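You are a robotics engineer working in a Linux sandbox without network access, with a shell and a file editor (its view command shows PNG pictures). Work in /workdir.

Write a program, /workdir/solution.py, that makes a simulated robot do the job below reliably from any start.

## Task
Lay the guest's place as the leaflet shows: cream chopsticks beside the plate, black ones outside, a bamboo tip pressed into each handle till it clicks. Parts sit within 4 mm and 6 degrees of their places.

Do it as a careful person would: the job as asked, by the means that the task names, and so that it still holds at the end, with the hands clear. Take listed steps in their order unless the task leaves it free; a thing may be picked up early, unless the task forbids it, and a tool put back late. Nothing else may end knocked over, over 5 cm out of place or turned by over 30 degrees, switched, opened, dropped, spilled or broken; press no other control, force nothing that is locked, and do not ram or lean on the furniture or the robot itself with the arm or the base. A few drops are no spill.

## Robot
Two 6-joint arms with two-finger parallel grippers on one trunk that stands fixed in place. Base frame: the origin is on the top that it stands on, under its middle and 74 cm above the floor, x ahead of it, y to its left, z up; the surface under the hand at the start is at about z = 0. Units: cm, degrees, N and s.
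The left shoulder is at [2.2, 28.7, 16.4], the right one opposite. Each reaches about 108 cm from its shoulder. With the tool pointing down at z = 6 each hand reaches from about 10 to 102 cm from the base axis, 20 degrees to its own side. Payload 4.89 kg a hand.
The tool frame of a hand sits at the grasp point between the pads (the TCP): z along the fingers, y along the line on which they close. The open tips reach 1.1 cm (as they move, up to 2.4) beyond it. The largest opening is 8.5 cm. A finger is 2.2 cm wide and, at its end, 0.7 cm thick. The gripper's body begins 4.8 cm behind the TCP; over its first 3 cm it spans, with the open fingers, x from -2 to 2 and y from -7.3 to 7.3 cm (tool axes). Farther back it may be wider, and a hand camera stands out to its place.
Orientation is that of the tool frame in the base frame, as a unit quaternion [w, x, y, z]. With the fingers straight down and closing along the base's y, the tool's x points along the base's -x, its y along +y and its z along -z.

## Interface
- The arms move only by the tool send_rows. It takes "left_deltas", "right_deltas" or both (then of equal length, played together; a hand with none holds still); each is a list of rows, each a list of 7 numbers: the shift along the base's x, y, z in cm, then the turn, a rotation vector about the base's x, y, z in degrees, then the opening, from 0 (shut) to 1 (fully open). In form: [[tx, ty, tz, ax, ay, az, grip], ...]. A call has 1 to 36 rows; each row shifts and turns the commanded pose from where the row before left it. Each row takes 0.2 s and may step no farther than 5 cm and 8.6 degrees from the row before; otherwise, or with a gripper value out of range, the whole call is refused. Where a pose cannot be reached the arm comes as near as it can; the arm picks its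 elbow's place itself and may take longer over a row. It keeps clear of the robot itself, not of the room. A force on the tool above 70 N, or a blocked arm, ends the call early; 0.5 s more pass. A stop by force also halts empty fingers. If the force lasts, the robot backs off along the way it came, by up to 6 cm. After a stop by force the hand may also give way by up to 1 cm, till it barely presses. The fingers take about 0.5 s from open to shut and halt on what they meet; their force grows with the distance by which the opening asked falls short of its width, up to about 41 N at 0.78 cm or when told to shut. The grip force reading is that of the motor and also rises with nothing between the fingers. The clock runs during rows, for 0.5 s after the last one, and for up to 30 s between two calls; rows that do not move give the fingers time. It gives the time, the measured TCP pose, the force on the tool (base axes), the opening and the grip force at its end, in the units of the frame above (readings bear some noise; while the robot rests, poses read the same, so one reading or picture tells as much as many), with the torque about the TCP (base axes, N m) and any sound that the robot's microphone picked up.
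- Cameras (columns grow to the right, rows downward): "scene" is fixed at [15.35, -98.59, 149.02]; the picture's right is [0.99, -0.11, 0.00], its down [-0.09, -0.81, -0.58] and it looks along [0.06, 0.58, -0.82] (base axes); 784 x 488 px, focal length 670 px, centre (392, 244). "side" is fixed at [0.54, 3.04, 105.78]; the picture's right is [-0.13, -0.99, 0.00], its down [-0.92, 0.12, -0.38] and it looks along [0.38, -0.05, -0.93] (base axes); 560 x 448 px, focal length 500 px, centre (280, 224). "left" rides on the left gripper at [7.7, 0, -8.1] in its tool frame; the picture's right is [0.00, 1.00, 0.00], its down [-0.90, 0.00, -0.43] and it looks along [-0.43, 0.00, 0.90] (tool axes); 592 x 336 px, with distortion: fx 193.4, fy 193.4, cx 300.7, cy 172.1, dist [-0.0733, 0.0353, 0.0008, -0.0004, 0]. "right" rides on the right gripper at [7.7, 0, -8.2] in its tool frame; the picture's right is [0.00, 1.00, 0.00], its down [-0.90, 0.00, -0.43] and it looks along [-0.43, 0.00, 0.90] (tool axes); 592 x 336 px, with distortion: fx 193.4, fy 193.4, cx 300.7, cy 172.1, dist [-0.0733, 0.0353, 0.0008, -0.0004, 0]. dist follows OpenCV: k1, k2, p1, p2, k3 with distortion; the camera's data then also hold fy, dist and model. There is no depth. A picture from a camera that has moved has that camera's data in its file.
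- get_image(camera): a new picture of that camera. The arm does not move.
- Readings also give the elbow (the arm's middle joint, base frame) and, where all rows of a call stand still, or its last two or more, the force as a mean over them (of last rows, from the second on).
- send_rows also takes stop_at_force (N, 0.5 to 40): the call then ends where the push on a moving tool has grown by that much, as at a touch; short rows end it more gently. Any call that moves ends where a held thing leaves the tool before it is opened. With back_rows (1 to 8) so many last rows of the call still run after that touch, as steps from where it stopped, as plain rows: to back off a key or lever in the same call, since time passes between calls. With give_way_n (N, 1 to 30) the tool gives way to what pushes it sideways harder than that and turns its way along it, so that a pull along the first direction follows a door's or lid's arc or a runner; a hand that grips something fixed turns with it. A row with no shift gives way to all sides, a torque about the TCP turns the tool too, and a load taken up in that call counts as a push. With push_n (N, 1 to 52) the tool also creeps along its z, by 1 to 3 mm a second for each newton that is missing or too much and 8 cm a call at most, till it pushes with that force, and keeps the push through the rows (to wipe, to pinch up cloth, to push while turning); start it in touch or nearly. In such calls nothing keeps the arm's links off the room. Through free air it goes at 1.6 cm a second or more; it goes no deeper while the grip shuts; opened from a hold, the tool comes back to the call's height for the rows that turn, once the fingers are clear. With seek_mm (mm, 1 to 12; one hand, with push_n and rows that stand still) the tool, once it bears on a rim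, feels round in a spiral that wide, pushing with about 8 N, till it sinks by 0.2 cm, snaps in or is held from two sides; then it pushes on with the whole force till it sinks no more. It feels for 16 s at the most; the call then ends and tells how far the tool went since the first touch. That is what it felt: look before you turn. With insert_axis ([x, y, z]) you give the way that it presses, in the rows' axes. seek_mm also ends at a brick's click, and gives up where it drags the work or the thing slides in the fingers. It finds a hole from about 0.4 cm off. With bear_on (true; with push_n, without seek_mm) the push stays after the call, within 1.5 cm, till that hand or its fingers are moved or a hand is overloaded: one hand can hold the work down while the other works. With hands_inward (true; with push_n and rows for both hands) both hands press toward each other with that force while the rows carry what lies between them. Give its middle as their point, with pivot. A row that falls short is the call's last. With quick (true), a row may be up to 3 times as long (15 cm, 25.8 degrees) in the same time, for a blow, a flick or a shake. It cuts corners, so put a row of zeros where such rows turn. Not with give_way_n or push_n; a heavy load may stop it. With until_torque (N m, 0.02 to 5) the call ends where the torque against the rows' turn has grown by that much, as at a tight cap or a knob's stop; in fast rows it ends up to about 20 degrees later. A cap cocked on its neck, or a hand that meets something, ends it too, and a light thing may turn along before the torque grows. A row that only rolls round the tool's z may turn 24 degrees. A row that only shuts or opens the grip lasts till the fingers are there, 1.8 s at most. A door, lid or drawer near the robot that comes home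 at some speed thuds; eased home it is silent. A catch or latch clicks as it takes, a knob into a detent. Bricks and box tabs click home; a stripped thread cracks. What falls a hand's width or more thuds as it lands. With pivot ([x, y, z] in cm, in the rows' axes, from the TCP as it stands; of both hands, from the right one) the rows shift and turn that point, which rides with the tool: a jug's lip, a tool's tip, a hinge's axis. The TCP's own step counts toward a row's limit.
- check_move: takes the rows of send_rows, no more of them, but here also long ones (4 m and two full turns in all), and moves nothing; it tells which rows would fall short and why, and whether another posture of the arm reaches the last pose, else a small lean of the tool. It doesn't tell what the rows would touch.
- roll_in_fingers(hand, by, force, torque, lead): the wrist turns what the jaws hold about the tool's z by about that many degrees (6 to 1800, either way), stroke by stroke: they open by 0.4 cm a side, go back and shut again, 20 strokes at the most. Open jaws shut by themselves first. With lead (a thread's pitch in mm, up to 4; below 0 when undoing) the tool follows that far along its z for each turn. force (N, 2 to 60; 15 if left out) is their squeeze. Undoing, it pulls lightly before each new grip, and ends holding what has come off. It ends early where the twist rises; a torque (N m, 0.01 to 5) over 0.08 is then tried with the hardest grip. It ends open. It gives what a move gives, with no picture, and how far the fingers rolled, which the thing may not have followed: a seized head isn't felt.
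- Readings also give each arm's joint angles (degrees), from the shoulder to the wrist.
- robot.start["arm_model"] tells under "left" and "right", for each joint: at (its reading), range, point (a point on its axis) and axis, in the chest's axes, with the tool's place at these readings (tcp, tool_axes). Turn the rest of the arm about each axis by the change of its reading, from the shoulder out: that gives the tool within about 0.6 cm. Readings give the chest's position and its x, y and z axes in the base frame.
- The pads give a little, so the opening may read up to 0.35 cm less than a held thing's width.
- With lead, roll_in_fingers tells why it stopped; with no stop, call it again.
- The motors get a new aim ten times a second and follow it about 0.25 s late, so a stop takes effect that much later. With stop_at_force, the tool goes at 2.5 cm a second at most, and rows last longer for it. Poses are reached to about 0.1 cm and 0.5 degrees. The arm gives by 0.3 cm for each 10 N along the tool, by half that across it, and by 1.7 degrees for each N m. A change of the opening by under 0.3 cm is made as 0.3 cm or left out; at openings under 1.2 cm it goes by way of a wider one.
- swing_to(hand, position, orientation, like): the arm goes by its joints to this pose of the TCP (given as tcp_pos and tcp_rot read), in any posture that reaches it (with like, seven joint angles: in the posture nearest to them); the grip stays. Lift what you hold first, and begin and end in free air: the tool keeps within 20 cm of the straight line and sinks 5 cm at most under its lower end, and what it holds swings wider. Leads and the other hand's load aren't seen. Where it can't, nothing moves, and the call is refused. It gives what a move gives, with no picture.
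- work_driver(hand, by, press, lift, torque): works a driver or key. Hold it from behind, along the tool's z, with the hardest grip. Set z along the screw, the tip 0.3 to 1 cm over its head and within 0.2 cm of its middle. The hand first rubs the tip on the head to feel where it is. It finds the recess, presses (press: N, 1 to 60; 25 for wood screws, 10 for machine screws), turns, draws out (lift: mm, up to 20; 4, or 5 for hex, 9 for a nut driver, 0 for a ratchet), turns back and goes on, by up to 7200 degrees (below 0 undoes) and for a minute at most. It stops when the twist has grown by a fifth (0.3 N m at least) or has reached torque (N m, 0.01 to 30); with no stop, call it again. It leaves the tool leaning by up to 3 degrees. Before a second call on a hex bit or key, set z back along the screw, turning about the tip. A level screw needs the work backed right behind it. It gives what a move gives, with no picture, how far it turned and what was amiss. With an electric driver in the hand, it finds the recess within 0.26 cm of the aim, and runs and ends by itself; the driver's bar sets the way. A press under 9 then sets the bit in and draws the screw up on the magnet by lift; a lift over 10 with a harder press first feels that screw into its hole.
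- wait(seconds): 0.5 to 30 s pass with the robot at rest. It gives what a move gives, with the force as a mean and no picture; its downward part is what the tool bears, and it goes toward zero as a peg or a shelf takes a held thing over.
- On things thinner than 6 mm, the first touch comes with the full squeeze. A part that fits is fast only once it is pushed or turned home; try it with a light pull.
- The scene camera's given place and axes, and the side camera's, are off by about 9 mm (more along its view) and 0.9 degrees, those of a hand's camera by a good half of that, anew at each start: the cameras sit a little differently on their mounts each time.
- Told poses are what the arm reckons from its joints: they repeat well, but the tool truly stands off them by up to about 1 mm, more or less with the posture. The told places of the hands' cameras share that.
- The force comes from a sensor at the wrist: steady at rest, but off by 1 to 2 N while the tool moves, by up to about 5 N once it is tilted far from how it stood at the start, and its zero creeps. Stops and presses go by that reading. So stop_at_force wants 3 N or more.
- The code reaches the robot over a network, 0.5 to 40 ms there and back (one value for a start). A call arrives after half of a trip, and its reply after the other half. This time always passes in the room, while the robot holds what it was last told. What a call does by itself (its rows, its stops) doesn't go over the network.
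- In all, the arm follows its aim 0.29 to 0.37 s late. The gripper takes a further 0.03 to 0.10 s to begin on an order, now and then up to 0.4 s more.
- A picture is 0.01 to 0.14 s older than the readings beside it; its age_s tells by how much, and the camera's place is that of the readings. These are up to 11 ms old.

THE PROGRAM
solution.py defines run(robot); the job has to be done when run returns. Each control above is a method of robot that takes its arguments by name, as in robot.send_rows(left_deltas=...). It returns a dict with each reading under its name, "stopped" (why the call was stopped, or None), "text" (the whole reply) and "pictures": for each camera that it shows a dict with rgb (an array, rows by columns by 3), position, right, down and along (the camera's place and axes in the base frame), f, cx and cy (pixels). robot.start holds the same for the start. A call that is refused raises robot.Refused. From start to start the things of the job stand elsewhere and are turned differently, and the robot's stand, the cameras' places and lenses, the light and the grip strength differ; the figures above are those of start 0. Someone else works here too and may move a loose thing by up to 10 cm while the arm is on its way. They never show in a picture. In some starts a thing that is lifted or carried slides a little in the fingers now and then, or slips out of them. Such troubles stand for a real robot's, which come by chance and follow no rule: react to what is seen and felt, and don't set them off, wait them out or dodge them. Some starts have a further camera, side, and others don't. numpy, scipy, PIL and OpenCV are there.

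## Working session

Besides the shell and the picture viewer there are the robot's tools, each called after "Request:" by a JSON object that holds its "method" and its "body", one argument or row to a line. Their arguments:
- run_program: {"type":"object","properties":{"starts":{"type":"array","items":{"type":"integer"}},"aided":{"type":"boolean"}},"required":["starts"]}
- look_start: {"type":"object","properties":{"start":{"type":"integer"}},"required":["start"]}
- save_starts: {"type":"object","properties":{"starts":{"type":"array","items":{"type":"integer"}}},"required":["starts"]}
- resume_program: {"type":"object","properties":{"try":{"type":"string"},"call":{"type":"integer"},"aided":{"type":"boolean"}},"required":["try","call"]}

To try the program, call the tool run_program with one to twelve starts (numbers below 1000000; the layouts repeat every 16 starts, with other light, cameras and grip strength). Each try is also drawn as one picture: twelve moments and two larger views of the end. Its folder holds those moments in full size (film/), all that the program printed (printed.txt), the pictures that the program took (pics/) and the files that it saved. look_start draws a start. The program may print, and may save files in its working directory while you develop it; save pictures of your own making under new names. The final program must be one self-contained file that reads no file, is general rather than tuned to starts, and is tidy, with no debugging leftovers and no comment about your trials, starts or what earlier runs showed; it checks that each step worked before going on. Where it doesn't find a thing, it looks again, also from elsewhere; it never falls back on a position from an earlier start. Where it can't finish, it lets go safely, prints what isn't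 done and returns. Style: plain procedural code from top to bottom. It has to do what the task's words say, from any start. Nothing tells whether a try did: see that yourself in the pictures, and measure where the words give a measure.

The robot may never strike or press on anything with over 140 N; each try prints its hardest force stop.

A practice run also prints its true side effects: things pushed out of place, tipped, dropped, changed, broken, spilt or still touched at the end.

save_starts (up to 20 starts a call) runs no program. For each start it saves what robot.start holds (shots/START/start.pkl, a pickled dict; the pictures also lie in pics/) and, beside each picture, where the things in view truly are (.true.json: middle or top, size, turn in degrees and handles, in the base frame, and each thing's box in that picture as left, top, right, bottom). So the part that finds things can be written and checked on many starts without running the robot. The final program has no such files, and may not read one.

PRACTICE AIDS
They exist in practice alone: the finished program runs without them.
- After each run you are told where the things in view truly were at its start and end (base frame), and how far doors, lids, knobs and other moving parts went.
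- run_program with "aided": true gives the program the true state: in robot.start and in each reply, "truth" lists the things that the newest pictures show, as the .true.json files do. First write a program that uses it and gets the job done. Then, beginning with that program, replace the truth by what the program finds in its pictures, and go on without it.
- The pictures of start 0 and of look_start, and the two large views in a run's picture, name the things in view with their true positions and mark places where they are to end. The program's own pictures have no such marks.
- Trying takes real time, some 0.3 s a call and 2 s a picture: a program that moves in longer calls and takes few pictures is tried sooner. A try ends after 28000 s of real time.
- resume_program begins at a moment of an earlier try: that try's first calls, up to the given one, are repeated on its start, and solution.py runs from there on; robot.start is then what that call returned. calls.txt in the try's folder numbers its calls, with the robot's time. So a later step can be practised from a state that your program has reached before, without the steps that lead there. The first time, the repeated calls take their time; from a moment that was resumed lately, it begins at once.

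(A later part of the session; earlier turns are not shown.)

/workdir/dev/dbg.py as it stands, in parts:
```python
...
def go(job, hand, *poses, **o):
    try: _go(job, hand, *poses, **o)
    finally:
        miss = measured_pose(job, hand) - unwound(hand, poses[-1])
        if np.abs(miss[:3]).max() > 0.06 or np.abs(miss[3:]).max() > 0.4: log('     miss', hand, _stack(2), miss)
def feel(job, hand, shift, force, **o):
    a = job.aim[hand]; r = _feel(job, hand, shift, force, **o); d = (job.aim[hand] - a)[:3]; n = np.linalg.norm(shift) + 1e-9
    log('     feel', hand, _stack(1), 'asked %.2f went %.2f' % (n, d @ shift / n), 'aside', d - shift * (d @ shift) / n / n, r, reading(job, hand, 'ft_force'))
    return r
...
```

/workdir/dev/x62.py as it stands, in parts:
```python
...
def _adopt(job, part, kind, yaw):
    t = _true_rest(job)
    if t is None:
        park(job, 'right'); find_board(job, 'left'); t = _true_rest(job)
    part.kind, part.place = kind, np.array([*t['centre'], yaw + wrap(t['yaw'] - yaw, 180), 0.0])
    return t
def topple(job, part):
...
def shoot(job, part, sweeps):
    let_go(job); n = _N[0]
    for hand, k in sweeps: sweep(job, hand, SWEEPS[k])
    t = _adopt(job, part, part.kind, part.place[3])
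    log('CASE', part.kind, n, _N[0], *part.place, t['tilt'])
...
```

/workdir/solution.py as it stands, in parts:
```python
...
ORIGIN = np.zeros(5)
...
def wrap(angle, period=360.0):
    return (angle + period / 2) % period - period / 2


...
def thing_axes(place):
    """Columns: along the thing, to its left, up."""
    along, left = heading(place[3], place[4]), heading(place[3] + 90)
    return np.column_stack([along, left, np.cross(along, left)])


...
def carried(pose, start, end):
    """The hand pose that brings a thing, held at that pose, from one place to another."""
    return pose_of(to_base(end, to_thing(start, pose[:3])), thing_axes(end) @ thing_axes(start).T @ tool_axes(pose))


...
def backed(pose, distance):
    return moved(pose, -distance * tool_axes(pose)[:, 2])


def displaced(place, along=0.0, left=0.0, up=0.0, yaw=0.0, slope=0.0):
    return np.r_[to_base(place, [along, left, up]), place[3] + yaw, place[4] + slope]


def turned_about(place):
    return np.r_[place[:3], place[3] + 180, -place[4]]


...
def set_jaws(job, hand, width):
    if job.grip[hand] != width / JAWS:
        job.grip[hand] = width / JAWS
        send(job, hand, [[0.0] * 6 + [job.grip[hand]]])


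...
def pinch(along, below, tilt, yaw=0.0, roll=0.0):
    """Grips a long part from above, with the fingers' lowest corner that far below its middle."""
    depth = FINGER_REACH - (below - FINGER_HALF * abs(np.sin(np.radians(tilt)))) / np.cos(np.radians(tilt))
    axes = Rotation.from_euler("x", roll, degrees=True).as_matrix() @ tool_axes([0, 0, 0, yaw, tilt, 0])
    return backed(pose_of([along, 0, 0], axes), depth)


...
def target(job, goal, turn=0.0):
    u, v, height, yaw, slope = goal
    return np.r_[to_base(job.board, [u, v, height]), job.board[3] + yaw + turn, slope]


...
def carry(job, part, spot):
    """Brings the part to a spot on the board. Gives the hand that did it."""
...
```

```bash
cd /workdir/dev; cat p7_steps.py; cat dbg.py; cat x62.py
```

```text
# ---------------------------------------------------------------- taking and laying

def holds(job, hand, part):
    return abs(reading(job, hand, "width") - GRIPPED[part.kind]) < 0.3


def sight_closely(views, part, slack):
    """Notes where the part is. From so close, fingers and glare hide a handle's ends too much to show a small shift along it."""
    place = sight(views, part.kind, part.place, slack)
    shift = to_thing(part.place, place[:3])[0]
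    part.place = displaced(place, -shift) if part.kind in HANDLES and abs(shift) < 0.45 else place


def take(job, hand, part, grasp):
    """Looks at the part from close by, grips it and checks the grip."""
    for _ in range(3):
        expected = part.place
        travel(job, hand, backed(carried(grasp, ORIGIN, expected), 4.5))
        views = [look(job, hand)]
        sight_closely(views, part, (2.5, 1.0, 0, 5, 0))
        if np.hypot(*(part.place - expected)[:2]) < 0.6:
            break
    if part.kind == "tip" and facing(views, part.kind, part.place) < 0:
        job.close_ups = views
        raise Setback(f"the {part.name} lies the other way round")
    pose = carried(grasp, ORIGIN, part.place)
    go(job, hand, backed(pose, 4.0))
    if feel(job, hand, (pose - job.aim[hand])[:3], 5.0, step=0.2):
        blocked = np.linalg.norm((pose - job.aim[hand])[:3]) > (1.2 if part.kind == "tip" else 0.55)
        go(job, hand, backed(job.aim[hand], 3.0 if blocked else 0.12), step=0.3)
        if blocked:
            raise Setback(f"something is in the way to the {part.name}")
    if part.kind == "plate":  # it sags in the fingers and comes down a little nearer to them
        part.place = displaced(part.place, *0.23 * grasp[:2] / np.hypot(*grasp[:2]))
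    job.load[hand] = SimpleNamespace(part=part, pose=measured_pose(job, hand), home=part.place)
    set_jaws(job, hand, 0.0)
    if not holds(job, hand, part):
        raise Setback(f"the fingers did not get the {part.name}")


def sight_load(job, hand, views, slack):
    """Sees how the part sits in the fingers now, as far as there are views of it."""
    load, pose = job.load[hand], measured_pose(job, hand)
    if not holds(job, hand, load.part):
        raise Setback(f"the {load.part.name} has slipped")
    load.part.place, load.pose = riding(load.part.place, load.pose, pose), pose
    if views:
        sight_closely(views, load.part, slack)


def release(job, hand):
    """Opens the fingers, unless they are empty, and draws them off the part."""
    load, job.load[hand] = job.load[hand], None
    load.part.place = riding(load.part.place, load.pose, measured_pose(job, hand))
    if reading(job, hand, "width") > 0.15:
        set_jaws(job, hand, OPENING[load.part.kind])
    go(job, hand, backed(job.aim[hand], 4.5), step=0.7)


def set_down(job, hand, part, spot, turn=0.0, slide=2.5):
    """Lines the held part up above its place and lowers it till it stands; the rest has to sink into its frame.

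    The fingers hide too much of the cup and the plate to see how they sit, and a toppled rest needs no exact place.
    """
    load, framed = job.load[hand], part.kind == "rest" and spot is part.goal
    for _ in range(4):
        views = [] if part.kind in (*RIMS, "toppled") else [look(job, hand)]
        for view in views:
            sight_board(job, view)
        sight_load(job, hand, views, (slide, 0.3, 0, 0.5, 0))
        goal = target(job, spot, turn)
        pose = carried(load.pose, part.place, goal)
        go(job, hand, np.r_[pose[:2], job.aim[hand][2], pose[3:]], step=0.5, turn=2.0)
        feel(job, hand, (pose[2] - 0.7 - job.aim[hand][2]) * UP, 3.0)
        if framed and 0.22 < job.aim[hand][2] - pose[2] < 0.8:
            send(job, hand, [[0.0] * 6 + [job.grip[hand]]] * 2, push_n=8, seek_mm=3, insert_axis=[0, 0, -1])
            job.aim[hand] = measured_pose(job, hand)
        if not framed or job.aim[hand][2] - pose[2] < 0.22:
            release(job, hand)
            part.place[[2, 4]] = goal[[2, 4]]
            job.covered.add(part.kind)
            return
        go(job, hand, moved(job.aim[hand], 1.5 * UP), step=0.5)
    raise Setback(f"the {part.name} does not settle in its place")


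def carry(job, part, spot):
    """Brings the part to a spot on the board. Gives the hand that did it."""
    hand, grasp, turn = plan_carry(job, part, spot)
    take(job, hand, part, grasp)
    if part.kind == "toppled":  # the hand is to arrive as if it had gripped it so
        job.load[hand].pose = carried(righted(grasp), ORIGIN, part.place)
    above = unwound(hand, moved(carried(job.load[hand].pose, part.place, target(job, spot, turn)), 2 * UP))
    distance, swing = np.hypot(*(above - job.aim[hand])[:2]), np.abs(above - job.aim[hand])[3:].max()
    lift = 0.3 if part.kind in HANDLES and distance < 0.5 and swing < 3 else 2.0
    go(job, hand, moved(job.aim[hand], lift * UP), step=lift / 4)
    if distance > 1.5 or swing > 10:
        travel(job, hand, above)
    set_down(job, hand, part, spot, turn)
    return hand


def lay(job, part):
    for tolerance in (0.17, 0.17, 0.2, TOLERANCE):
        if inspect(job, carry(job, part, part.goal), part, tolerance):
            return
    raise Setback(f"the {part.name} does not stay in its place")


def put_aside(job, part):
    """Puts the part on the board's free half, if there is room."""
    for spot in sorted(spare_spots(job, part), key=lambda spot: abs(spot[1] - part.goal[1]))[:1]:
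        carry(job, part, spot)


def make_room(job, part):
    """After setbacks with a part, puts aside the loose parts that crowd it, and fetches the rest to where it is easy to grip."""
    for near in job.parts if part.setbacks > 1 else ():
        shape = SHAPES[near.kind]
        loose = not (near is part or near.done or near.kind == "tip")
        if loose and gap_to(thing_balls(part.kind, part.place), near.place, shape) < 2.5 * shape[2]:
            put_aside(job, near)
    if part.kind == "rest" and np.hypot(*(part.place - job.board)[:2]) > 20:
        put_aside(job, part)


# ---------------------------------------------------------------- joining

def look_from_aside(job, hand, handle):
    """A view of the handle's mouth from the side, which shows how high the other hand holds the tip."""
    near = np.sign(to_thing(handle.place, shoulder(hand))[1])
    points = [to_base(handle.place, [along, 13 * side, 14]) for along in (0, -4, -8) for side in (near, -near)]
    poses = [camera_pose(point, handle.place[3], -10) for point in points]
    return look_from(job, hand, [pose for pose in poses if reachable(job, (hand, [moved(pose, 5 * UP), pose]))], OPENING[handle.kind])


def enter(job, hand, tip, rise):
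    """Slides the tip's peg into the handle, as far as it goes lightly, aiming that much above the mouth.
    True if it went in; if not, draws it back."""
    load, handle = job.load[hand], tip.mate
    axis = thing_axes(handle.place)[:, 0]
    go(job, hand, *(carried(load.pose, tip.place, displaced(handle.place, SEATED + gap, up=rise)) for gap in (3.2, 1.85)), step=0.5, turn=2.0)
    touched = feel(job, hand, -2.0 * axis, 8)
    for each in HANDS:
        sight_load(job, each, [], None)
    distance = to_thing(handle.place, tip.place[:3])[0]
    if job.heard_click or touched and distance < ENTERED:
        return True
    feel(job, hand, (SEATED + 3.6 - distance) * axis, 40, step=0.3)
    return False


def press_home(job, hand, tip, push):
    """Lets go of the tip and pushes on its point with the shut fingers, as a grip would slide before the click."""
    axis = thing_axes(tip.mate.place)[:, 0]
    tip.place, job.load[hand] = displaced(tip.mate.place, to_thing(tip.mate.place, tip.place[:3])[0]), None
    set_jaws(job, hand, OPENING["tip"])
    go(job, hand, carried(push, ORIGIN, tip.place), step=0.7, turn=3.0)
    set_jaws(job, hand, 0.0)
    for force in (16, 21):
        feel(job, hand, -3.0 * axis, force)
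        if job.heard_click:
            break
    tip.clicked = job.heard_click
    feel(job, hand, 1.2 * axis, 40, step=0.3)
    go(job, hand, backed(job.aim[hand], 4.5), step=1.0)
    if not tip.clicked:
        raise Setback(f"the {tip.name} does not click home")


def join(job, tip):
    """One hand holds the handle just clear of where it lies while the other presses the tip into it."""
    handle = tip.mate
    spot, hand, grasp, push, hold = plan_joining(job, tip)
    helper = other(hand)
    if spot is not handle.goal:
        carry(job, handle, spot)
        park(job, helper)
        set_jaws(job, hand, OPENING["tip"])
        set_jaws(job, helper, OPENING[handle.kind])
    take(job, hand, tip, grasp)
    go(job, hand, moved(job.aim[hand], 2 * UP), step=0.5)
    travel(job, hand, carried(job.load[hand].pose, tip.place, displaced(joining_place(job, spot), SEATED + 3.6, up=0.5)))
    for rise in (0.0, 0.0, 0.2, -0.2):
        aside = look_from_aside(job, helper, handle)
        take(job, helper, handle, hold)
        go(job, helper, moved(job.aim[helper], (joining_place(job, spot) - target(job, spot))[:3]), step=0.15)
        view = look(job, hand)
        sight_board(job, view)
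        for each in (view, aside):
            fit_board([each], job.board, job.mount[each.hand], job.covered, FREE_CAMERA)
        sight_load(job, hand, [view, aside], (2.0, 0.3, 1.6, 0, 10))
        sight_load(job, helper, [view], (0.8, 0.5, 0, 1.5, 0))
        job.heard_click = False
        if enter(job, hand, tip, rise):
            press_home(job, hand, tip, push)
        set_down(job, helper, handle, spot, slide=0.0)
        if tip.clicked:
            park(job, helper)
            return None if inspect(job, hand, handle, 0.17) else lay(job, handle)
    raise Setback(f"the {tip.name} does not go into its handle")


def let_go(job):
    """Puts down what the hands hold, where it came from if they can get there, and takes them out of the way."""
    for hand in sorted(HANDS, key=lambda hand: not (job.load[hand] and job.load[hand].part.kind == "tip")):
        load = job.load[hand]
        if load and holds(job, hand, load.part):
            home = carried(load.pose, load.part.place, load.home)
            if np.hypot(*(job.aim[hand] - home)[:2]) > 1.0:
                with suppress(Setback):
                    travel(job, hand, moved(home, 2 * UP))
            feel(job, hand, min(home[2] - 1.0 - job.aim[hand][2], -0.3) * UP, 3.0)
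        if load:
            with suppress(Setback):
                release(job, hand)
    for hand in 2 * HANDS:  # one arm may have to wait for the other
        with suppress(Setback):
            if job.aim[hand][2] < 14:
                go(job, hand, backed(job.aim[hand], 14 - job.aim[hand][2]), step=2.0)
            park(job, hand)


# ---------------------------------------------------------------- the job

def new_part(name, kind, goal, mate=None):
    return SimpleNamespace(name=name, kind=kind, goal=goal, mate=mate, place=None, clicked=False, done=False, setbacks=0)


def list_parts():
    """The parts in the leaflet's order, each with its place on the board."""
    handles = [new_part(f"{kind} handle {k + 1}", kind, (u, BUTT_V + 8.3, 1.04, 90, STICK_SLOPE))
               for k, (kind, u) in enumerate(zip(("cream", "cream", "black", "black"), LANES))]
    tips = [new_part(f"tip {k + 1}", "tip", (u, BUTT_V + 8.3 + SEATED, 1.85, 90, STICK_SLOPE), handles[k])
            for k, u in enumerate(LANES)]
    for tip in tips:
        tip.mate.mate = tip
    return [new_part("chopstick rest", "rest", (*REST_SPOT, 0.9, 0, 0)), *handles, *tips,
            new_part("cup", "cup", (*CUP_SPOT, 2.6, 0, 0)), new_part("plate", "plate", (*PLATE_SPOT, 1.2, 0, 0))]


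def work(job):
    """Looks the table over and does what is still to do. True if there was nothing."""
    let_go(job)
    survey(job)
    undone = [part for part in job.parts if not part.done]
    for part in undone:
        try:
            if part.setbacks:
                make_room(job, part)
            if part.kind == "toppled":
                put_aside(job, part)
                return False
            if not part.clicked:
                (join if part.kind == "tip" else lay)(job, part)
        except Setback:
            part.setbacks += 1
            raise
        part.done = True
    return not undone


def run(robot):
    job = SimpleNamespace(robot=robot, reply=robot.start, parts=list_parts(), board=None, covered=set(), fixtures=[], table=None,
                          close_ups=[], heard_click=False, aim={}, grip=dict.fromkeys(HANDS, 1.0), load=dict.fromkeys(HANDS),
                          mount=dict.fromkeys(HANDS, np.zeros(6)), grey=dict.fromkeys(HANDS, np.full(3, 110.0)))
    for hand in HANDS:
        job.aim[hand] = measured_pose(job, hand)
    for hand in HANDS:
        raised = np.r_[job.aim[hand][:2], max(job.aim[hand][2], 35.0), job.aim[hand][3:]]
        with suppress(Setback):
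            go(job, hand, raised, np.r_[38.0, raised[1:]])
    for _ in range(ROUNDS):
        try:
            if work(job):
                break
        except Setback as setback:
            print(f"Setback: {setback}.")
    let_go(job)
    undone = [part.name for part in job.parts if not part.done]
    print("Not done: " + ", ".join(undone) + "." if undone else "The place is laid.")


# ======== debugging wrappers (development only)
import pickle, sys, time, traceback, builtins
np.set_printoptions(precision=2, suppress=True, linewidth=220)
_LOG = open('log.txt', 'w', buffering=1)
def log(*a): builtins.print(*a, file=_LOG)
def print(*a): log('!!', *a); builtins.print(*a)
def kind_of(name):
    for k, n in (('cream', 'cream'), ('black', 'black'), ('tip', 'bamboo'), ('rest', 'k rest'), ('plate', 'plate'), ('cup', 'cup'), ('board', 'board')):
        if n in name: return k
def tplace(t):
    k = kind_of(t['name']); c = list(t['centre'])
    if k in ('cream', 'black', 'tip'): return np.array(c + [t['yaw'] + 90, 90 - t['tilt']], float)
    if k == 'board': c[2] = 1.0
    return np.array(c + [t['yaw'], t['tilt']], float)
class Stop(Exception): pass
class Spy:
    def __init__(s, robot): s.r = robot; s.last = {}; s.n = {}
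    def __getattr__(s, name):
        f = getattr(s.r, name)
        if name not in ('get_image', 'send_rows', 'check_move', 'wait'): return f
        def g(**k):
            s.n[name] = s.n.get(name, 0) + 1
            s.last[name] = r = f(**k); return r
        return g
_look, _send, _run, _reachable, _sight, _go, _inspect, _survey, _feel = look, send, run, reachable, sight, go, inspect, survey, feel
ROUNDS = 7; _N = [0]; _JOB = [None]; STOP_AFTER_SURVEY = False
def _stack(n=4):
    f = sys._getframe(2); names = []
    while f and len(names) < n:
        if not f.f_code.co_name.startswith(('<', '_', 'wrapped')) and f.f_code.co_name not in ('run', 'look_from', 'work', 'paths') and f.f_code.co_name not in names: names.append(f.f_code.co_name)
        f = f.f_back
    return names
def look(job, hand):
    _JOB[0] = job
    v = _look(job, hand)
    v.truth = job.robot.last['get_image'].get('truth') or []
    if _N[0] == 0: log('get_image keys', list(job.robot.last['get_image']))
    d = {a: b for a, b in vars(v).items() if a != 'layers'}
    d['rgb'] = v.rgb.astype(np.uint8); d['aim'] = job.aim[hand]; d['by'] = _stack(3)
    d['board'] = job.board; d['mount'] = dict(job.mount); d['t'] = job.reply.get('t'); d['covered'] = set(job.covered)
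    d['parts'] = [(p.name, p.kind, p.place) for p in job.parts]; d['pose'] = measured_pose(job, hand)
    d['load'] = {h: l and (l.part.name, l.part.kind, riding(l.part.place, l.pose, measured_pose(job, h))) for h, l in job.load.items()}
    pickle.dump(d, open(f'v{_N[0]:03d}.pkl', 'wb')); log(f'  [v{_N[0]:03d} {hand} {" ".join(d["by"])} call {sum(job.robot.n.values())}]'); _N[0] += 1
    return v
def _terr(truth, kind, place):
    ts = [tplace(t) for t in truth if kind_of(t['name']) == kind]
    if not ts: return None
    t = min(ts, key=lambda t: np.linalg.norm(t[:3] - place[:3]))
    if kind in RIMS: return np.r_[place[:3] - t[:3], t[4]]
    return np.r_[to_thing(t, place[:3]), wrap(place[3] - t[3], 180 if kind == 'rest' else 360), place[4] - t[4]]
def sight(views, kind, place, slack):
    try: f = _sight(views, kind, place, slack)
    except Setback:
        log('     sight FAILED', kind, 'exp-truth', _terr(views[0].truth, kind, place)); raise
    log('     sight', kind, 'moved', np.r_[to_thing(place, f[:3]), f[3:] - place[3:]], 'err', _terr(views[0].truth, kind, f), 'clar', np.array([clarity(v, kind, f) for v in views]))
    return f
def inspect(job, hand, part, tolerance):
    e = _inspect(job, hand, part, tolerance); truth = job.robot.last['get_image'].get('truth') or []
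    b = [tplace(t) for t in truth if kind_of(t['name']) == 'board']
    log('     inspect', part.name, e, to_thing(job.board, part.place[:3])[:2] - part.goal[:2], 'board err', (job.board - b[0])[[0, 1]] if b else None,
        'true', b and min((to_thing(np.r_[b[0][:3], job.board[3], 0], tplace(t)[:3])[:2] - part.goal[:2] for t in truth if kind_of(t['name']) == part.kind), key=np.linalg.norm, default=None))
    return e
def survey(job):
    t = time.process_time(); log('== survey t', job.reply['t']); truth = {}
    n0 = _N[0]
    try: _survey(job)
    except Setback as e:
        if not STOP_AFTER_SURVEY: raise
        print(e)
    finally:
        for k in range(n0, _N[0]):
            for x in pickle.load(open(f'v{k:03d}.pkl', 'rb'))['truth']: truth[x['name'], tuple(x['centre'])] = x
        log('   board', job.board, 'mount', job.mount, 'cpu', round(time.process_time() - t), 'leaf', job.fixtures and job.fixtures[0][0])
        for p in job.parts: log('   stock', p.name, p.place, p.done, None if p.place is None else _terr(list(truth.values()), p.kind, p.place))
    if STOP_AFTER_SURVEY: raise Stop
def send(job, hand, rows, **o):
    s = _send(job, hand, rows, **o)
    extra = [l for l in job.reply['text'].split('\n') if not l.startswith(('t:', 'left_', 'right_', 'chest', 'left joints', 'right joints', 'truth'))]
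    if extra: log('  >>', job.reply['t'], hand, ' '.join(_stack()[1:]), ':', ' | '.join(extra).replace("the force on the tool changed by as much as was asked; the commanded pose now lies on the row's line, as far along as the tool got", 'touch')[:300], reading(job, hand, 'ft_force'), reading(job, hand, 'width'))
    return s
def go(job, hand, *poses, **o):
    try: _go(job, hand, *poses, **o)
    finally:
        miss = measured_pose(job, hand) - unwound(hand, poses[-1])
        if np.abs(miss[:3]).max() > 0.06 or np.abs(miss[3:]).max() > 0.4: log('     miss', hand, _stack(2), miss)
def feel(job, hand, shift, force, **o):
    a = job.aim[hand]; r = _feel(job, hand, shift, force, **o); d = (job.aim[hand] - a)[:3]; n = np.linalg.norm(shift) + 1e-9
    log('     feel', hand, _stack(1), 'asked %.2f went %.2f' % (n, d @ shift / n), 'aside', d - shift * (d @ shift) / n / n, r, reading(job, hand, 'ft_force'))
    return r
def reachable(job, *legs):
    r = _reachable(job, *legs)
    if not r: log('   unreach', _stack(2), [(h, np.round(p[-1])) for h, p in legs], job.robot.last['check_move']['text'].replace('\n', ' ')[:110])
    return r
def _traced(name):
    f = globals()[name]
    def wrapped(job, part, *a):
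        if name in ('lay', 'join', 'make_room'): log('==', name, part.name, part.place, 't', job.reply['t'])
        r = f(job, part, *a)
        if name.startswith('plan'): log('   plan', r)
        return r
    globals()[name] = wrapped
for _name in ('lay', 'join', 'make_room', 'plan_carry', 'plan_joining'): _traced(_name)
def _verdict(job):
    truth = job.robot.get_image(camera='scene').get('truth') or []
    for k in range(_N[0] - 1, -1, -1):
        have = {}
        for t in truth: have[t['name']] = have.get(t['name'], 0) + 1
        older = pickle.load(open(f'v{k:03d}.pkl', 'rb'))['truth']
        truth += [t for t in older if t['name'] not in have]
    b = [tplace(t) for t in truth if kind_of(t['name']) == 'board']
    if not b: return
    b = np.r_[b[0][:3], job.board[3], 0]; out = []
    for p in job.parts:
        ts = [to_thing(b, tplace(t)[:3]) - p.goal[:3] for t in truth if kind_of(t['name']) == p.kind]
        out.append(min((np.linalg.norm(t) for t in ts), default=99)); log('final', p.name, min(ts, key=np.linalg.norm) if ts else None)
    print('errors', np.array(out))
def run(robot):
    spy = Spy(robot); t = time.time()
    try: _run(spy)
    except Stop: pass
    except Exception: print(traceback.format_exc()[-600:])
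    if not STOP_AFTER_SURVEY: _verdict(_JOB[0])
    print('calls', spy.n, 'real', round(time.time() - t), 'cpu', round(time.process_time()))

# ---- topple the rest and stand it up again (development only)
ROUNDS = 1
def _true_rest(job):
    for cam in ('left', 'right', 'scene'):
        for t in job.robot.get_image(camera=cam).get('truth') or []:
            if kind_of(t['name']) == 'rest': return t
def _roll(angle):
    R = Rotation.from_euler("x", angle, degrees=True).as_matrix()
    return lambda g: pose_of(R @ g[:3], R @ tool_axes(g))
def _adopt(job, part, kind, yaw):
    t = _true_rest(job)
    if t is None:
        park(job, 'right'); find_board(job, 'left'); t = _true_rest(job)
    part.kind, part.place = kind, np.array([*t['centre'], yaw + wrap(t['yaw'] - yaw, 180), 0.0])
    return t
def topple(job, part):
    global RIGHTING, sight_closely, release
    keep = RIGHTING, sight_closely, release, dict(GRIPPED), dict(OPENING)
    def release(job, hand):
        load, job.load[hand] = job.load[hand], None
        go(job, hand, moved(job.aim[hand], 0.2 * UP)); set_jaws(job, hand, 2.7)
        away = moved(job.aim[hand], -4.0 * thing_axes(load.part.place)[:, 1])
        go(job, hand, away, backed(away, 4.5), step=0.4)
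    RIGHTING, sight_closely = 57, lambda *a: None
    GRIPPED['toppled'], OPENING['toppled'], part.kind = 2.2, 3.2, 'toppled'
    try: carry(job, part, (-5, 0, 1.3, -job.board[3], 0))
    finally:
        RIGHTING, sight_closely, release = keep[:3]; GRIPPED.update(keep[3]); OPENING.update(keep[4])
    return _adopt(job, part, 'toppled', part.place[3] + 180)
def shoot(job, part, sweeps):
    let_go(job); n = _N[0]
    for hand, k in sweeps: sweep(job, hand, SWEEPS[k])
    t = _adopt(job, part, part.kind, part.place[3])
    log('CASE', part.kind, n, _N[0], *part.place, t['tilt'])
def work(job):
    global righted, sight_closely
    let_go(job); survey(job)
    rest = job.parts[0]; home = rest.place.copy()
    rng = np.random.default_rng(int(job.robot.start['pictures']['scene']['rgb'][::7, ::7].astype(int).sum()))
    rest.setbacks = 1
    for _ in range(3):
        try: put_aside(job, rest); break
        except Setback as e: print(e); let_go(job); survey(job)
    for where in rng.permutation(3):
        _adopt(job, rest, 'rest', rest.place[3])
        try: t = topple(job, rest)
        except Setback as e: print(e); let_go(job); continue
        notes = [f"toppled {t['tilt']:.0f}"]
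        if abs(t['tilt'] - 90) > 15: print(notes); continue
        keep = righted, sight_closely; righted, sight_closely = (lambda g: g), lambda *a: None
        for _ in range(25):
            p = [np.r_[home[0] + rng.uniform(-1, 3), home[1] + rng.uniform(-8, 2), 1.6], np.r_[rng.uniform(14, 30), job.board[1] + rng.uniform(18, 24), 1.3],
                 to_base(job.board, [rng.uniform(-11, 0), rng.uniform(-8, 8), 1.1])][where]
            yaw = 90 + rng.uniform(-25, 25) if where == 0 else rng.uniform(0, 180)
            if clearance(job, thing_balls('toppled', np.r_[p, yaw, 0]), [rest]) < 0.8: continue
            try: carry(job, rest, (*to_thing(job.board, p), yaw - job.board[3], 0)); break
            except Setback as e:
                if 'no hand' not in str(e): notes.append(str(e)[:40]); break
        righted, sight_closely = keep
        shoot(job, rest, [('left', 0), ('left', 1), ('right', 0)] + [('left', 2)] * int(where < 2)); notes.append(np.round(rest.place[:4], 1).tolist())
        for n in range(3):
            try:
                rest.setbacks = 1 + n
                if n: make_room(job, rest)
                put_aside(job, rest); break
            except Setback as e: notes.append(str(e)[:40]); let_go(job); _adopt(job, rest, 'toppled', rest.place[3])
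        t = _adopt(job, rest, 'rest', rest.place[3]); print(notes, 'then', t['centre'], t['tilt'])
        if t['tilt'] > 15: break
        rest.setbacks = 1
        shoot(job, rest, [('left', 0), ('right', 0)])
    raise Stop
def _verdict(job): pass
```

```bash
cd /workdir/dev; cat p[0-9]_*.py dbg.py x62.py > ../solution.py; python3 -m pyflakes ../solution.py | head; cat t64.py; cat t63.py
```

```text
from sim import *
def one(n):
    job=new_job(n%16); rng=np.random.default_rng(n); rest=job.parts[0]; home=rest.place.copy(); where=(n//16)%3
    while True:
        p=[np.r_[home[0]+rng.uniform(-2,3),home[1]+rng.uniform(-10,2),1.6],np.r_[rng.uniform(12,30),job.board[1]+rng.uniform(18,24),1.1],to_base(job.board,[rng.uniform(-11,10),rng.uniform(-8,8),1.1])][where]
        yaw=90+rng.uniform(-25,25)+180*rng.integers(2) if where==0 else rng.uniform(0,360)
        if clearance(job,thing_balls('toppled',np.r_[p,yaw,0]),[rest])>0.0: break
    rest.kind,rest.place,rest.setbacks='toppled',np.r_[p,yaw,0],1; out=[]; p0=rest.place.copy()
    for k in range(5):
        try:
            let_go(job); make_room(job,rest)
            if rest.kind=='toppled':
                put_aside(job,rest); rest.kind='rest'; rest.place=displaced(rest.place,left=-1.5,up=-0.2); out.append('up'); continue
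            lay(job,rest); break
        except Setback as e: rest.setbacks+=1; out.append(str(e)[:24])
    else: out.append('FAIL')
    return out==['up'] and not job.notes,f'{n} {p0[[0,1,3]].round()} {out} {job.notes[:1]}'
with mp.Pool(2) as p:
    R=[]
    for ok,r in p.imap(one,range(int(sys.argv[1]))):
        R.append(ok)
        if not ok: print(r[:200])
    print(sum(R),len(R))
from dv import *
import json
R='/workdir/runs/046_start28012/pics/'
CA=np.array([[0,1,0],[-0.9,0,-0.43],[-0.43,0,0.9]]); CA=Rotation.from_matrix(CA).as_matrix()
def J(n,mount=np.zeros(6),grey=np.full(3,110.)):
    f=glob.glob(R+f'{n:03d}_*.json')[0]; j=json.load(open(f)); ax=Rotation.from_matrix([j['right'],j['down'],j['along']]).as_matrix()
    tool=ax.T@CA; at=np.array(j['position'])
    v=SimpleNamespace(hand='left',rgb=cv2.imread(f[:-5]+'.png')[...,::-1].astype(np.float32),grey=grey,layers={},tcp=at-tool@CAMERA,told_at=at,jaws=8.5,told_axes=ax,
       focal=np.array([j['f'],j['fy']]),centre=np.array([j['cx'],j['cy']]),dist=j['dist'],screen=np.array([[0,0,500,1.]]),tag=str(n))
    return mounted(v,mount)
if __name__=='__main__':
    cal=[J(n) for n in (15,18,22,25)]
    board,mount,c=fit_board(cal,np.array([32.2,3.3,1,-90,0]),np.zeros(6),(),FREE_BOTH,(12,8,5,3,1.5)); grey=table_grey(cal,board); print(board,mount,c,grey)
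    for name,ns,p in (('side',(257,261,264,267,270),[18.4,35.5,1.6,-73,0]),('up',(173,176,180,183,186),[19.8,43.7,1.4,-91,0])):
        vs=[J(n,mount,grey) for n in ns]; p=np.array(p); ims=[]
        for kind,q in (('rest',p),('toppled',p),('toppled',turned_about(p))):
            s,f=confirmed(vs,kind,q); print(name,kind,round(s,2),f,[round(clarity(v,kind,f),2) for v in showing(vs,kind,f)])
            for v in showing(vs,kind,f)[:2]:
                c=project(v,f[:3]); ims.append(draw(v,to_base(f,outline(kind,to_thing(f,v.at))[0]),4,(c[0]-25,c[1]-50,50,100),gain=1.8))
        grid('v63'+name,ims,6)
        free=np.ones(GROUND.shape[:2],bool); t=time.time()
        print([find_things(vs,k,1,free) for k in RESTS],time.time()-t)
python3.13: No module named pyflakes
```

Request:
{"method": "run_program", "body": {
  "starts": [50021,50023,50028,50032],
  "aided": true
}}

```text
start 50021: the program ran to its end; ended at 251 s after 156 calls; force stops 0; side effects: none; picture: runs/050_start50021/film.png
truly, at the start (base frame, cm): lacquer place board middle [33.0, 2.5, 0.7], turned -91.0 degrees; chopstick rest middle [20.5, 37.2, 1.4], turned -87.0 degrees; bone plate middle [37.6, 34.9, 1.7], turned -87.0 degrees; handleless cup middle [25.9, 26.5, 3.1], turned -87.0 degrees; cream chopstick handle middle [27.1, -21.0, 2.2], turned -90.0 degrees; cream chopstick handle middle [27.1, -26.0, 2.2], turned -90.0 degrees; black chopstick handle middle [27.1, -31.0, 2.2], turned -90.0 degrees; black chopstick handle middle [27.1, -36.0, 2.2], turned -90.0 degrees; bamboo tip middle [42.3, -21.0, 2.0], turned -90.0 degrees; bamboo tip middle [42.3, -26.0, 2.0], turned -90.0 degrees; bamboo tip middle [42.3, -31.0, 2.0], turned -90.0 degrees; bamboo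 tip middle [42.3, -36.0, 2.0], turned -90.0 degrees; place setting leaflet middle [61.0, 1.5, 13.3], turned -90.0 degrees; chopstick tray middle [33.1, -28.5, 1.1], turned -90.0 degrees
truly, at the end (base frame, cm): lacquer place board middle [33.0, 2.5, 0.7], turned -91.0 degrees; chopstick rest middle [32.9, 8.3, 1.9], turned -179.0 degrees; bone plate middle [37.6, 34.9, 1.7], turned -87.0 degrees; handleless cup middle [25.9, 26.5, 3.1], turned -87.0 degrees; cream chopstick handle middle [27.1, -21.0, 2.2], turned -90.0 degrees; cream chopstick handle middle [27.1, -26.0, 2.2], turned -90.0 degrees; black chopstick handle middle [27.1, -31.0, 2.2], turned -90.0 degrees; black chopstick handle middle [27.1, -36.0, 2.2], turned -90.0 degrees; bamboo tip middle [42.3, -21.0, 2.0], turned -90.0 degrees; bamboo tip middle [42.3, -26.0, 2.0], turned -90.0 degrees; bamboo tip middle [42.3, -31.0, 2.0], turned -90.0 degrees; bamboo tip middle [42.3, -36.0, 2.0], turned -90.0 degrees; place setting leaflet middle [61.0, 1.5, 13.3], turned -90.0 degrees; chopstick tray middle [33.1, -28.5, 1.1], turned -90.0 degrees; china tray middle [31.6, 34.6, 0.7], turned -87.0 degrees
['toppled 0']
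['toppled 0']
['toppled 0']
calls {'send_rows': 75, 'check_move': 50, 'get_image': 31} real 396 cpu 39

start 50023: the program ran to its end; ended at 234 s after 146 calls; force stops 0; side effects: none; picture: runs/050_start50023/film.png
truly, at the start (base frame, cm): lacquer place board middle [31.0, 9.2, 0.7], turned 169.0 degrees; chopstick rest middle [26.2, 46.3, 1.4], turned -94.0 degrees; bone plate middle [42.9, 41.9, 1.7], turned -94.0 degrees; handleless cup middle [30.2, 35.0, 3.1], turned -94.0 degrees; cream chopstick handle middle [30.1, -16.1, 2.2], turned -87.0 degrees; cream chopstick handle middle [30.4, -21.1, 2.2], turned -87.0 degrees; black chopstick handle middle [30.6, -26.1, 2.2], turned -87.0 degrees; black chopstick handle middle [30.9, -31.1, 2.2], turned -87.0 degrees; bamboo tip middle [45.2, -15.4, 2.0], turned -87.0 degrees; bamboo tip middle [45.5, -20.4, 2.0], turned -87.0 degrees; bamboo tip middle [45.7, -25.3, 2.0], turned -87.0 degrees; bamboo tip middle [46.0, -30.4, 2.0], turned -87.0 degrees; place setting leaflet middle [65.6, 11.0, 13.3], turned -94.0 degrees; chopstick tray middle [36.4, -23.3, 1.1], turned -87.0 degrees; china tray middle [36.9, 42.3, 0.7], turned -94.0 degrees
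truly, at the end (base frame, cm): lacquer place board middle [31.0, 9.2, 0.7], turned 169.0 degrees; chopstick rest middle [36.0, 9.1, 1.9], turned -180.0 degrees; bone plate middle [42.9, 41.9, 1.7], turned -94.0 degrees; handleless cup middle [30.2, 35.0, 3.1], turned -94.0 degrees; cream chopstick handle middle [30.1, -16.1, 2.2], turned -87.0 degrees; cream chopstick handle middle [30.4, -21.1, 2.2], turned -87.0 degrees; black chopstick handle middle [30.6, -26.1, 2.2], turned -87.0 degrees; black chopstick handle middle [30.9, -31.1, 2.2], turned -87.0 degrees; bamboo tip middle [45.2, -15.4, 2.0], turned -87.0 degrees; bamboo tip middle [45.5, -20.4, 2.0], turned -87.0 degrees; bamboo tip middle [45.7, -25.3, 2.0], turned -87.0 degrees; bamboo tip middle [46.0, -30.4, 2.0], turned -87.0 degrees; chopstick tray middle [36.4, -23.3, 1.1], turned -87.0 degrees; place setting leaflet middle [65.6, 11.0, 13.3], turned -94.0 degrees; china tray middle [36.9, 42.3, 0.7], turned -94.0 degrees
['toppled 0']
['toppled 0']
['toppled 0']
calls {'send_rows': 73, 'check_move': 42, 'get_image': 31} real 389 cpu 43

start 50028: the program ran to its end; ended at 246 s after 164 calls; force stops 0; side effects: none; picture: runs/050_start50028/film.png
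truly, at the start (base frame, cm): lacquer place board middle [32.2, 3.4, 0.7], turned -90.0 degrees; chopstick rest middle [19.8, 43.7, 1.4], turned -91.0 degrees; bone plate middle [36.7, 40.2, 1.7], turned -91.0 degrees; handleless cup middle [24.4, 32.6, 3.1], turned -91.0 degrees; cream chopstick handle middle [24.5, -22.0, 2.2], turned -88.0 degrees; cream chopstick handle middle [24.7, -27.0, 2.2], turned -88.0 degrees; black chopstick handle middle [24.9, -32.0, 2.2], turned -88.0 degrees; black chopstick handle middle [25.0, -37.0, 2.2], turned -88.0 degrees; bamboo tip middle [39.6, -21.6, 2.0], turned -88.0 degrees; bamboo tip middle [39.8, -26.6, 2.0], turned -88.0 degrees; bamboo tip middle [40.0, -31.5, 2.0], turned -88.0 degrees; bamboo tip middle [40.1, -36.6, 2.0], turned -88.0 degrees; place setting leaflet middle [59.0, -2.0, 13.3], turned -87.0 degrees; chopstick tray middle [30.7, -29.3, 1.1], turned -88.0 degrees
truly, at the end (base frame, cm): lacquer place board middle [32.2, 3.4, 0.7], turned -90.0 degrees; chopstick rest middle [32.4, 9.5, 1.9], turned 180.0 degrees; bone plate middle [36.7, 40.2, 1.7], turned -91.0 degrees; handleless cup middle [24.4, 32.6, 3.1], turned -91.0 degrees; cream chopstick handle middle [24.5, -22.0, 2.2], turned -88.0 degrees; cream chopstick handle middle [24.7, -27.0, 2.2], turned -88.0 degrees; black chopstick handle middle [24.9, -32.0, 2.2], turned -88.0 degrees; black chopstick handle middle [25.0, -37.0, 2.2], turned -88.0 degrees; bamboo tip middle [39.6, -21.6, 2.0], turned -88.0 degrees; bamboo tip middle [39.8, -26.6, 2.0], turned -88.0 degrees; bamboo tip middle [40.0, -31.5, 2.0], turned -88.0 degrees; bamboo tip middle [40.1, -36.6, 2.0], turned -88.0 degrees; place setting leaflet middle [59.0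, -2.0, 13.3], turned -87.0 degrees; chopstick tray middle [30.7, -29.3, 1.1], turned -88.0 degrees; china tray middle [30.7, 40.3, 0.7], turned -91.0 degrees
['toppled 0']
['toppled 0']
['toppled 0']
calls {'send_rows': 75, 'check_move': 58, 'get_image': 31} real 406 cpu 38

start 50032: the program ran to its end; ended at 246 s after 155 calls; force stops 0; side effects: none; picture: runs/050_start50032/film.png
truly, at the start (base frame, cm): lacquer place board middle [30.2, 3.4, 0.7], turned -86.0 degrees; chopstick rest middle [26.2, 43.2, 1.4], turned -93.0 degrees; bone plate middle [43.0, 39.0, 1.7], turned -93.0 degrees; handleless cup middle [30.4, 32.0, 3.1], turned -93.0 degrees; cream chopstick handle middle [25.9, -22.2, 2.2], turned -87.0 degrees; cream chopstick handle middle [26.2, -27.2, 2.2], turned -87.0 degrees; black chopstick handle middle [26.4, -32.2, 2.2], turned -87.0 degrees; black chopstick handle middle [26.7, -37.2, 2.2], turned -87.0 degrees; bamboo tip middle [41.0, -21.5, 2.0], turned -87.0 degrees; bamboo tip middle [41.2, -26.5, 2.0], turned -87.0 degrees; bamboo tip middle [41.5, -31.4, 2.0], turned -87.0 degrees; bamboo tip middle [41.7, -36.5, 2.0], turned -87.0 degrees; place setting leaflet middle [58.6, 3.5, 13.3], turned -90.0 degrees; china tray middle [37.0, 39.4, 0.7], turned -93.0 degrees; chopstick tray middle [32.2, -29.4, 1.1], turned -87.0 degrees
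truly, at the end (base frame, cm): lacquer place board middle [30.2, 3.4, 0.7], turned -86.0 degrees; chopstick rest middle [29.9, 9.7, 1.9], turned -180.0 degrees; bone plate middle [43.0, 39.0, 1.7], turned -93.0 degrees; handleless cup middle [30.4, 32.0, 3.1], turned -93.0 degrees; cream chopstick handle middle [25.9, -22.2, 2.2], turned -87.0 degrees; cream chopstick handle middle [26.2, -27.2, 2.2], turned -87.0 degrees; black chopstick handle middle [26.4, -32.2, 2.2], turned -87.0 degrees; black chopstick handle middle [26.7, -37.2, 2.2], turned -87.0 degrees; bamboo tip middle [41.0, -21.5, 2.0], turned -87.0 degrees; bamboo tip middle [41.2, -26.5, 2.0], turned -87.0 degrees; bamboo tip middle [41.5, -31.4, 2.0], turned -87.0 degrees; bamboo tip middle [41.7, -36.5, 2.0], turned -87.0 degrees; place setting leaflet middle [58.6, 3.5, 13.3], turned -90.0 degrees; chopstick tray middle [32.2, -29.4, 1.1], turned -87.0 degrees; china tray middle [37.0, 39.4, 0.7], turned -93.0 degrees
['toppled 0']
['toppled 0']
['toppled 0']
calls {'send_rows': 75, 'check_move': 49, 'get_image': 31} real 397 cpu 43
```

```bash
cd /workdir/runs/050_start50021; ls | head -50 | tr '\n' ' '; grep -v unreach log.txt | tail -32 | cut -c1-230
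```

```text
calls.txt film film.png log.txt pics printed.txt solution.py v000.pkl v001.pkl v002.pkl v003.pkl v004.pkl v005.pkl v006.pkl v007.pkl v008.pkl v009.pkl v010.pkl v011.pkl v012.pkl v013.pkl v014.pkl v015.pkl v016.pkl v017.pkl v018.pkl v019.pkl v020.pkl v021.pkl v022.pkl v023.pkl v024.pkl      miss right ['travel', 'take'] [-0.04 -0.09  0.09 -0.02  0.11 -0.33]
  [v022 right take carry topple call 100]
     miss right ['take', 'carry'] [-0.05 -0.04  0.11 -0.07 -0.22  0.16]
     feel right ['take'] asked 4.05 went 4.05 aside [-0.02 -0.18  0.02] False [0.1 0.2 0.8]
     miss right ['travel', 'carry'] [ 0.08 -0.02  0.04  0.31 -0.07 -0.11]
     miss right ['set_down', 'carry'] [ 0.08 -0.01  0.03  0.32 -0.08 -0.01]
  >> 168.8 right set_down carry topple : stopped in row 20 (right hand): touch [ 2.6 -2.7  0.3] 2.21
     feel right ['set_down'] asked 2.73 went 1.78 aside [ 0.04  0.03 -0.  ] True [ 2.6 -2.7  0.3]
     miss right ['release', 'set_down'] [-0.09 -0.   -0.06 -0.1   0.05 -0.  ]
!! ['toppled 0']
   plan ('right', array([ 1.17,  0.  ,  2.52,  0.  , 25.  ,  0.  ]), 0)
     miss right ['travel', 'take'] [-0.18 -0.1   0.12 -0.16 -0.04 -0.18]
  [v023 right take carry topple call 121]
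     miss right ['take', 'carry'] [-0.11 -0.04  0.06 -0.16 -0.04 -0.18]
     feel right ['take'] asked 4.05 went 3.88 aside [-0.02 -0.09 -0.01] False [ 1.5 -1.3 -1.1]
     miss right ['travel', 'carry'] [ 0.17 -0.15  0.04 -0.04  0.02 -0.09]
     miss right ['set_down', 'carry'] [ 0.09 -0.07 -0.04 -0.02 -0.02 -0.01]
  >> 206.5 right set_down carry topple : stopped in row 20 (right hand): touch [ 1.4 -2.   1.7] 2.16
     feel right ['set_down'] asked 2.70 went 1.76 aside [ 0.02  0.01 -0.  ] True [ 1.4 -2.   1.7]
     miss right ['release', 'set_down'] [ 0.07  0.01  0.11  0.   -0.01  0.05]
!! ['toppled 0']
   plan ('right', array([ 1.17,  0.  ,  2.52,  0.  , 25.  ,  0.  ]), 0)
     miss right ['travel', 'take'] [ 0.05  0.1  -0.09  0.3   0.07  0.3 ]
  [v024 right take carry topple call 143]
     feel right ['take'] asked 3.99 went 3.95 aside [-0.08  0.09 -0.04] False [ 2.  -1.5 -1.3]
     miss right ['travel', 'carry'] [-0.03 -0.12 -0.    0.04  0.34  0.08]
     miss right ['set_down', 'carry'] [-0.05 -0.12 -0.01  0.05  0.32  0.13]
  >> 243.4 right set_down carry topple : stopped in row 20 (right hand): touch [ 0.9 -1.2  1.3] 2.21
     feel right ['set_down'] asked 2.69 went 1.75 aside [-0.03 -0.04 -0.  ] True [ 0.9 -1.2  1.3]
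     miss right ['release', 'set_down'] [ 0.02  0.09  0.13 -0.06 -0.4  -0.4 ]
!! ['toppled 0']
!! calls {'send_rows': 75, 'check_move': 50, 'get_image': 31} real 396 cpu 39
```

View /workdir/runs/050_start50021/film.png

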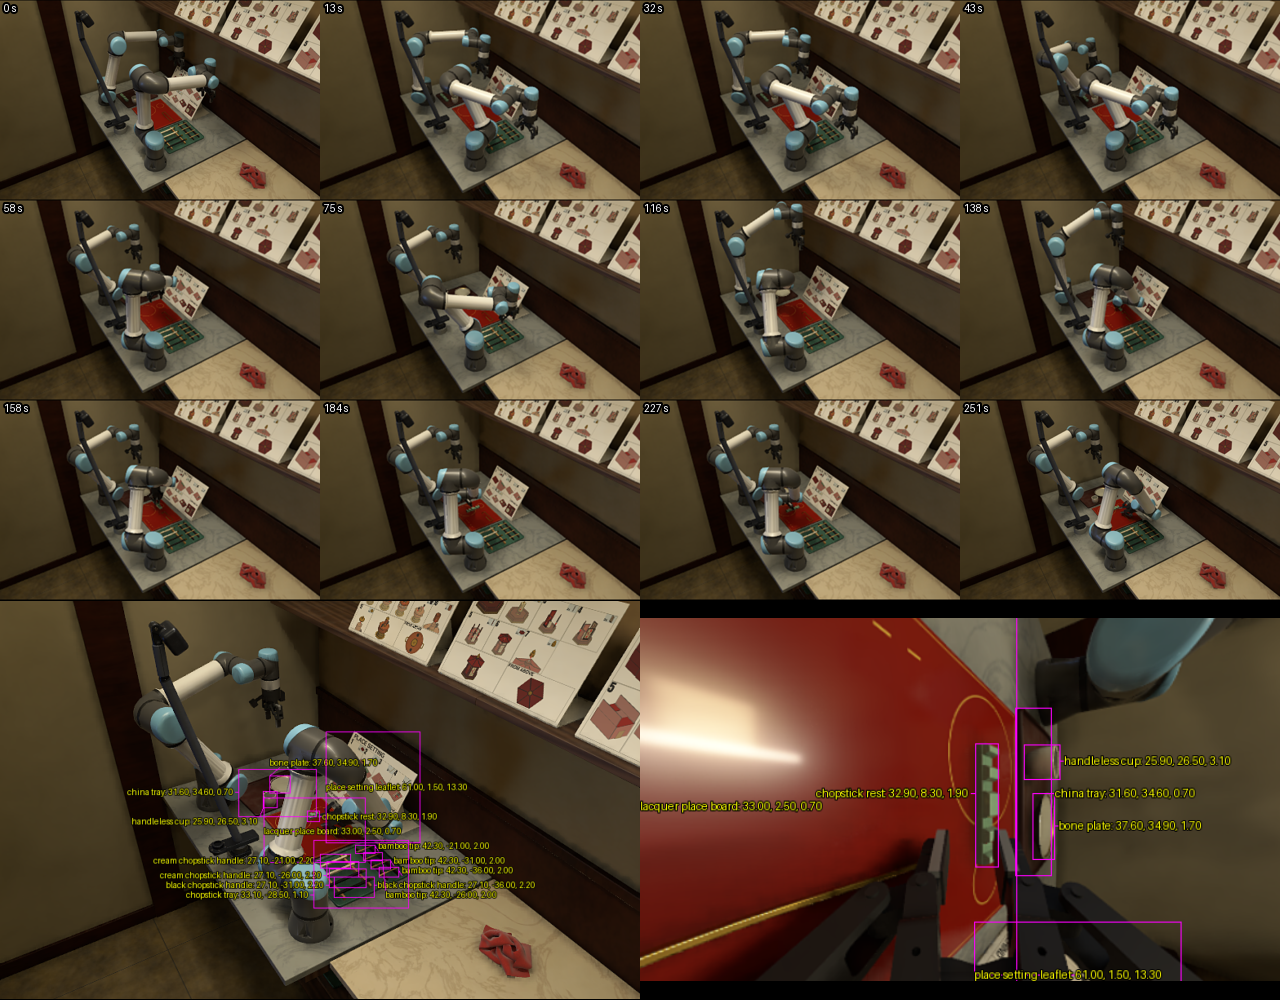

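```bash
cd /workdir/dev; python3 - <<'E'
s=open('x62.py').read()
a=s.index('def topple(job, part):'); b=s.index('def shoot(')
s=s[:a]+'''def topple(job, part):
    hand = carry(job, part, part.goal)
    p = turned_about(target(job, part.goal)); set_jaws(job, hand, 0.0)
    ways = [carried(pinch(0, -0.3, 0, yaw), ORIGIN, displaced(p, left=-2.4)) for yaw in (0, 180)]
    way = min(ways, key=lambda w: abs(wrap(w[3] - job.aim[hand][3])))
    go(job, hand, backed(way, 4), way, step=1.0)
    feel(job, hand, 3.2 * thing_axes(p)[:, 1], 30)
    go(job, hand, backed(job.aim[hand], 5), step=1.0)
    return _adopt(job, part, 'toppled', p[3])
'''+s[b:]
open('x62.py','w').write(s)
E
cat p[0-9]_*.py dbg.py x62.py > ../solution.py; python3 -c "import ast;ast.parse(open('/workdir/solution.py').read())"
```

```text
(no output)
```

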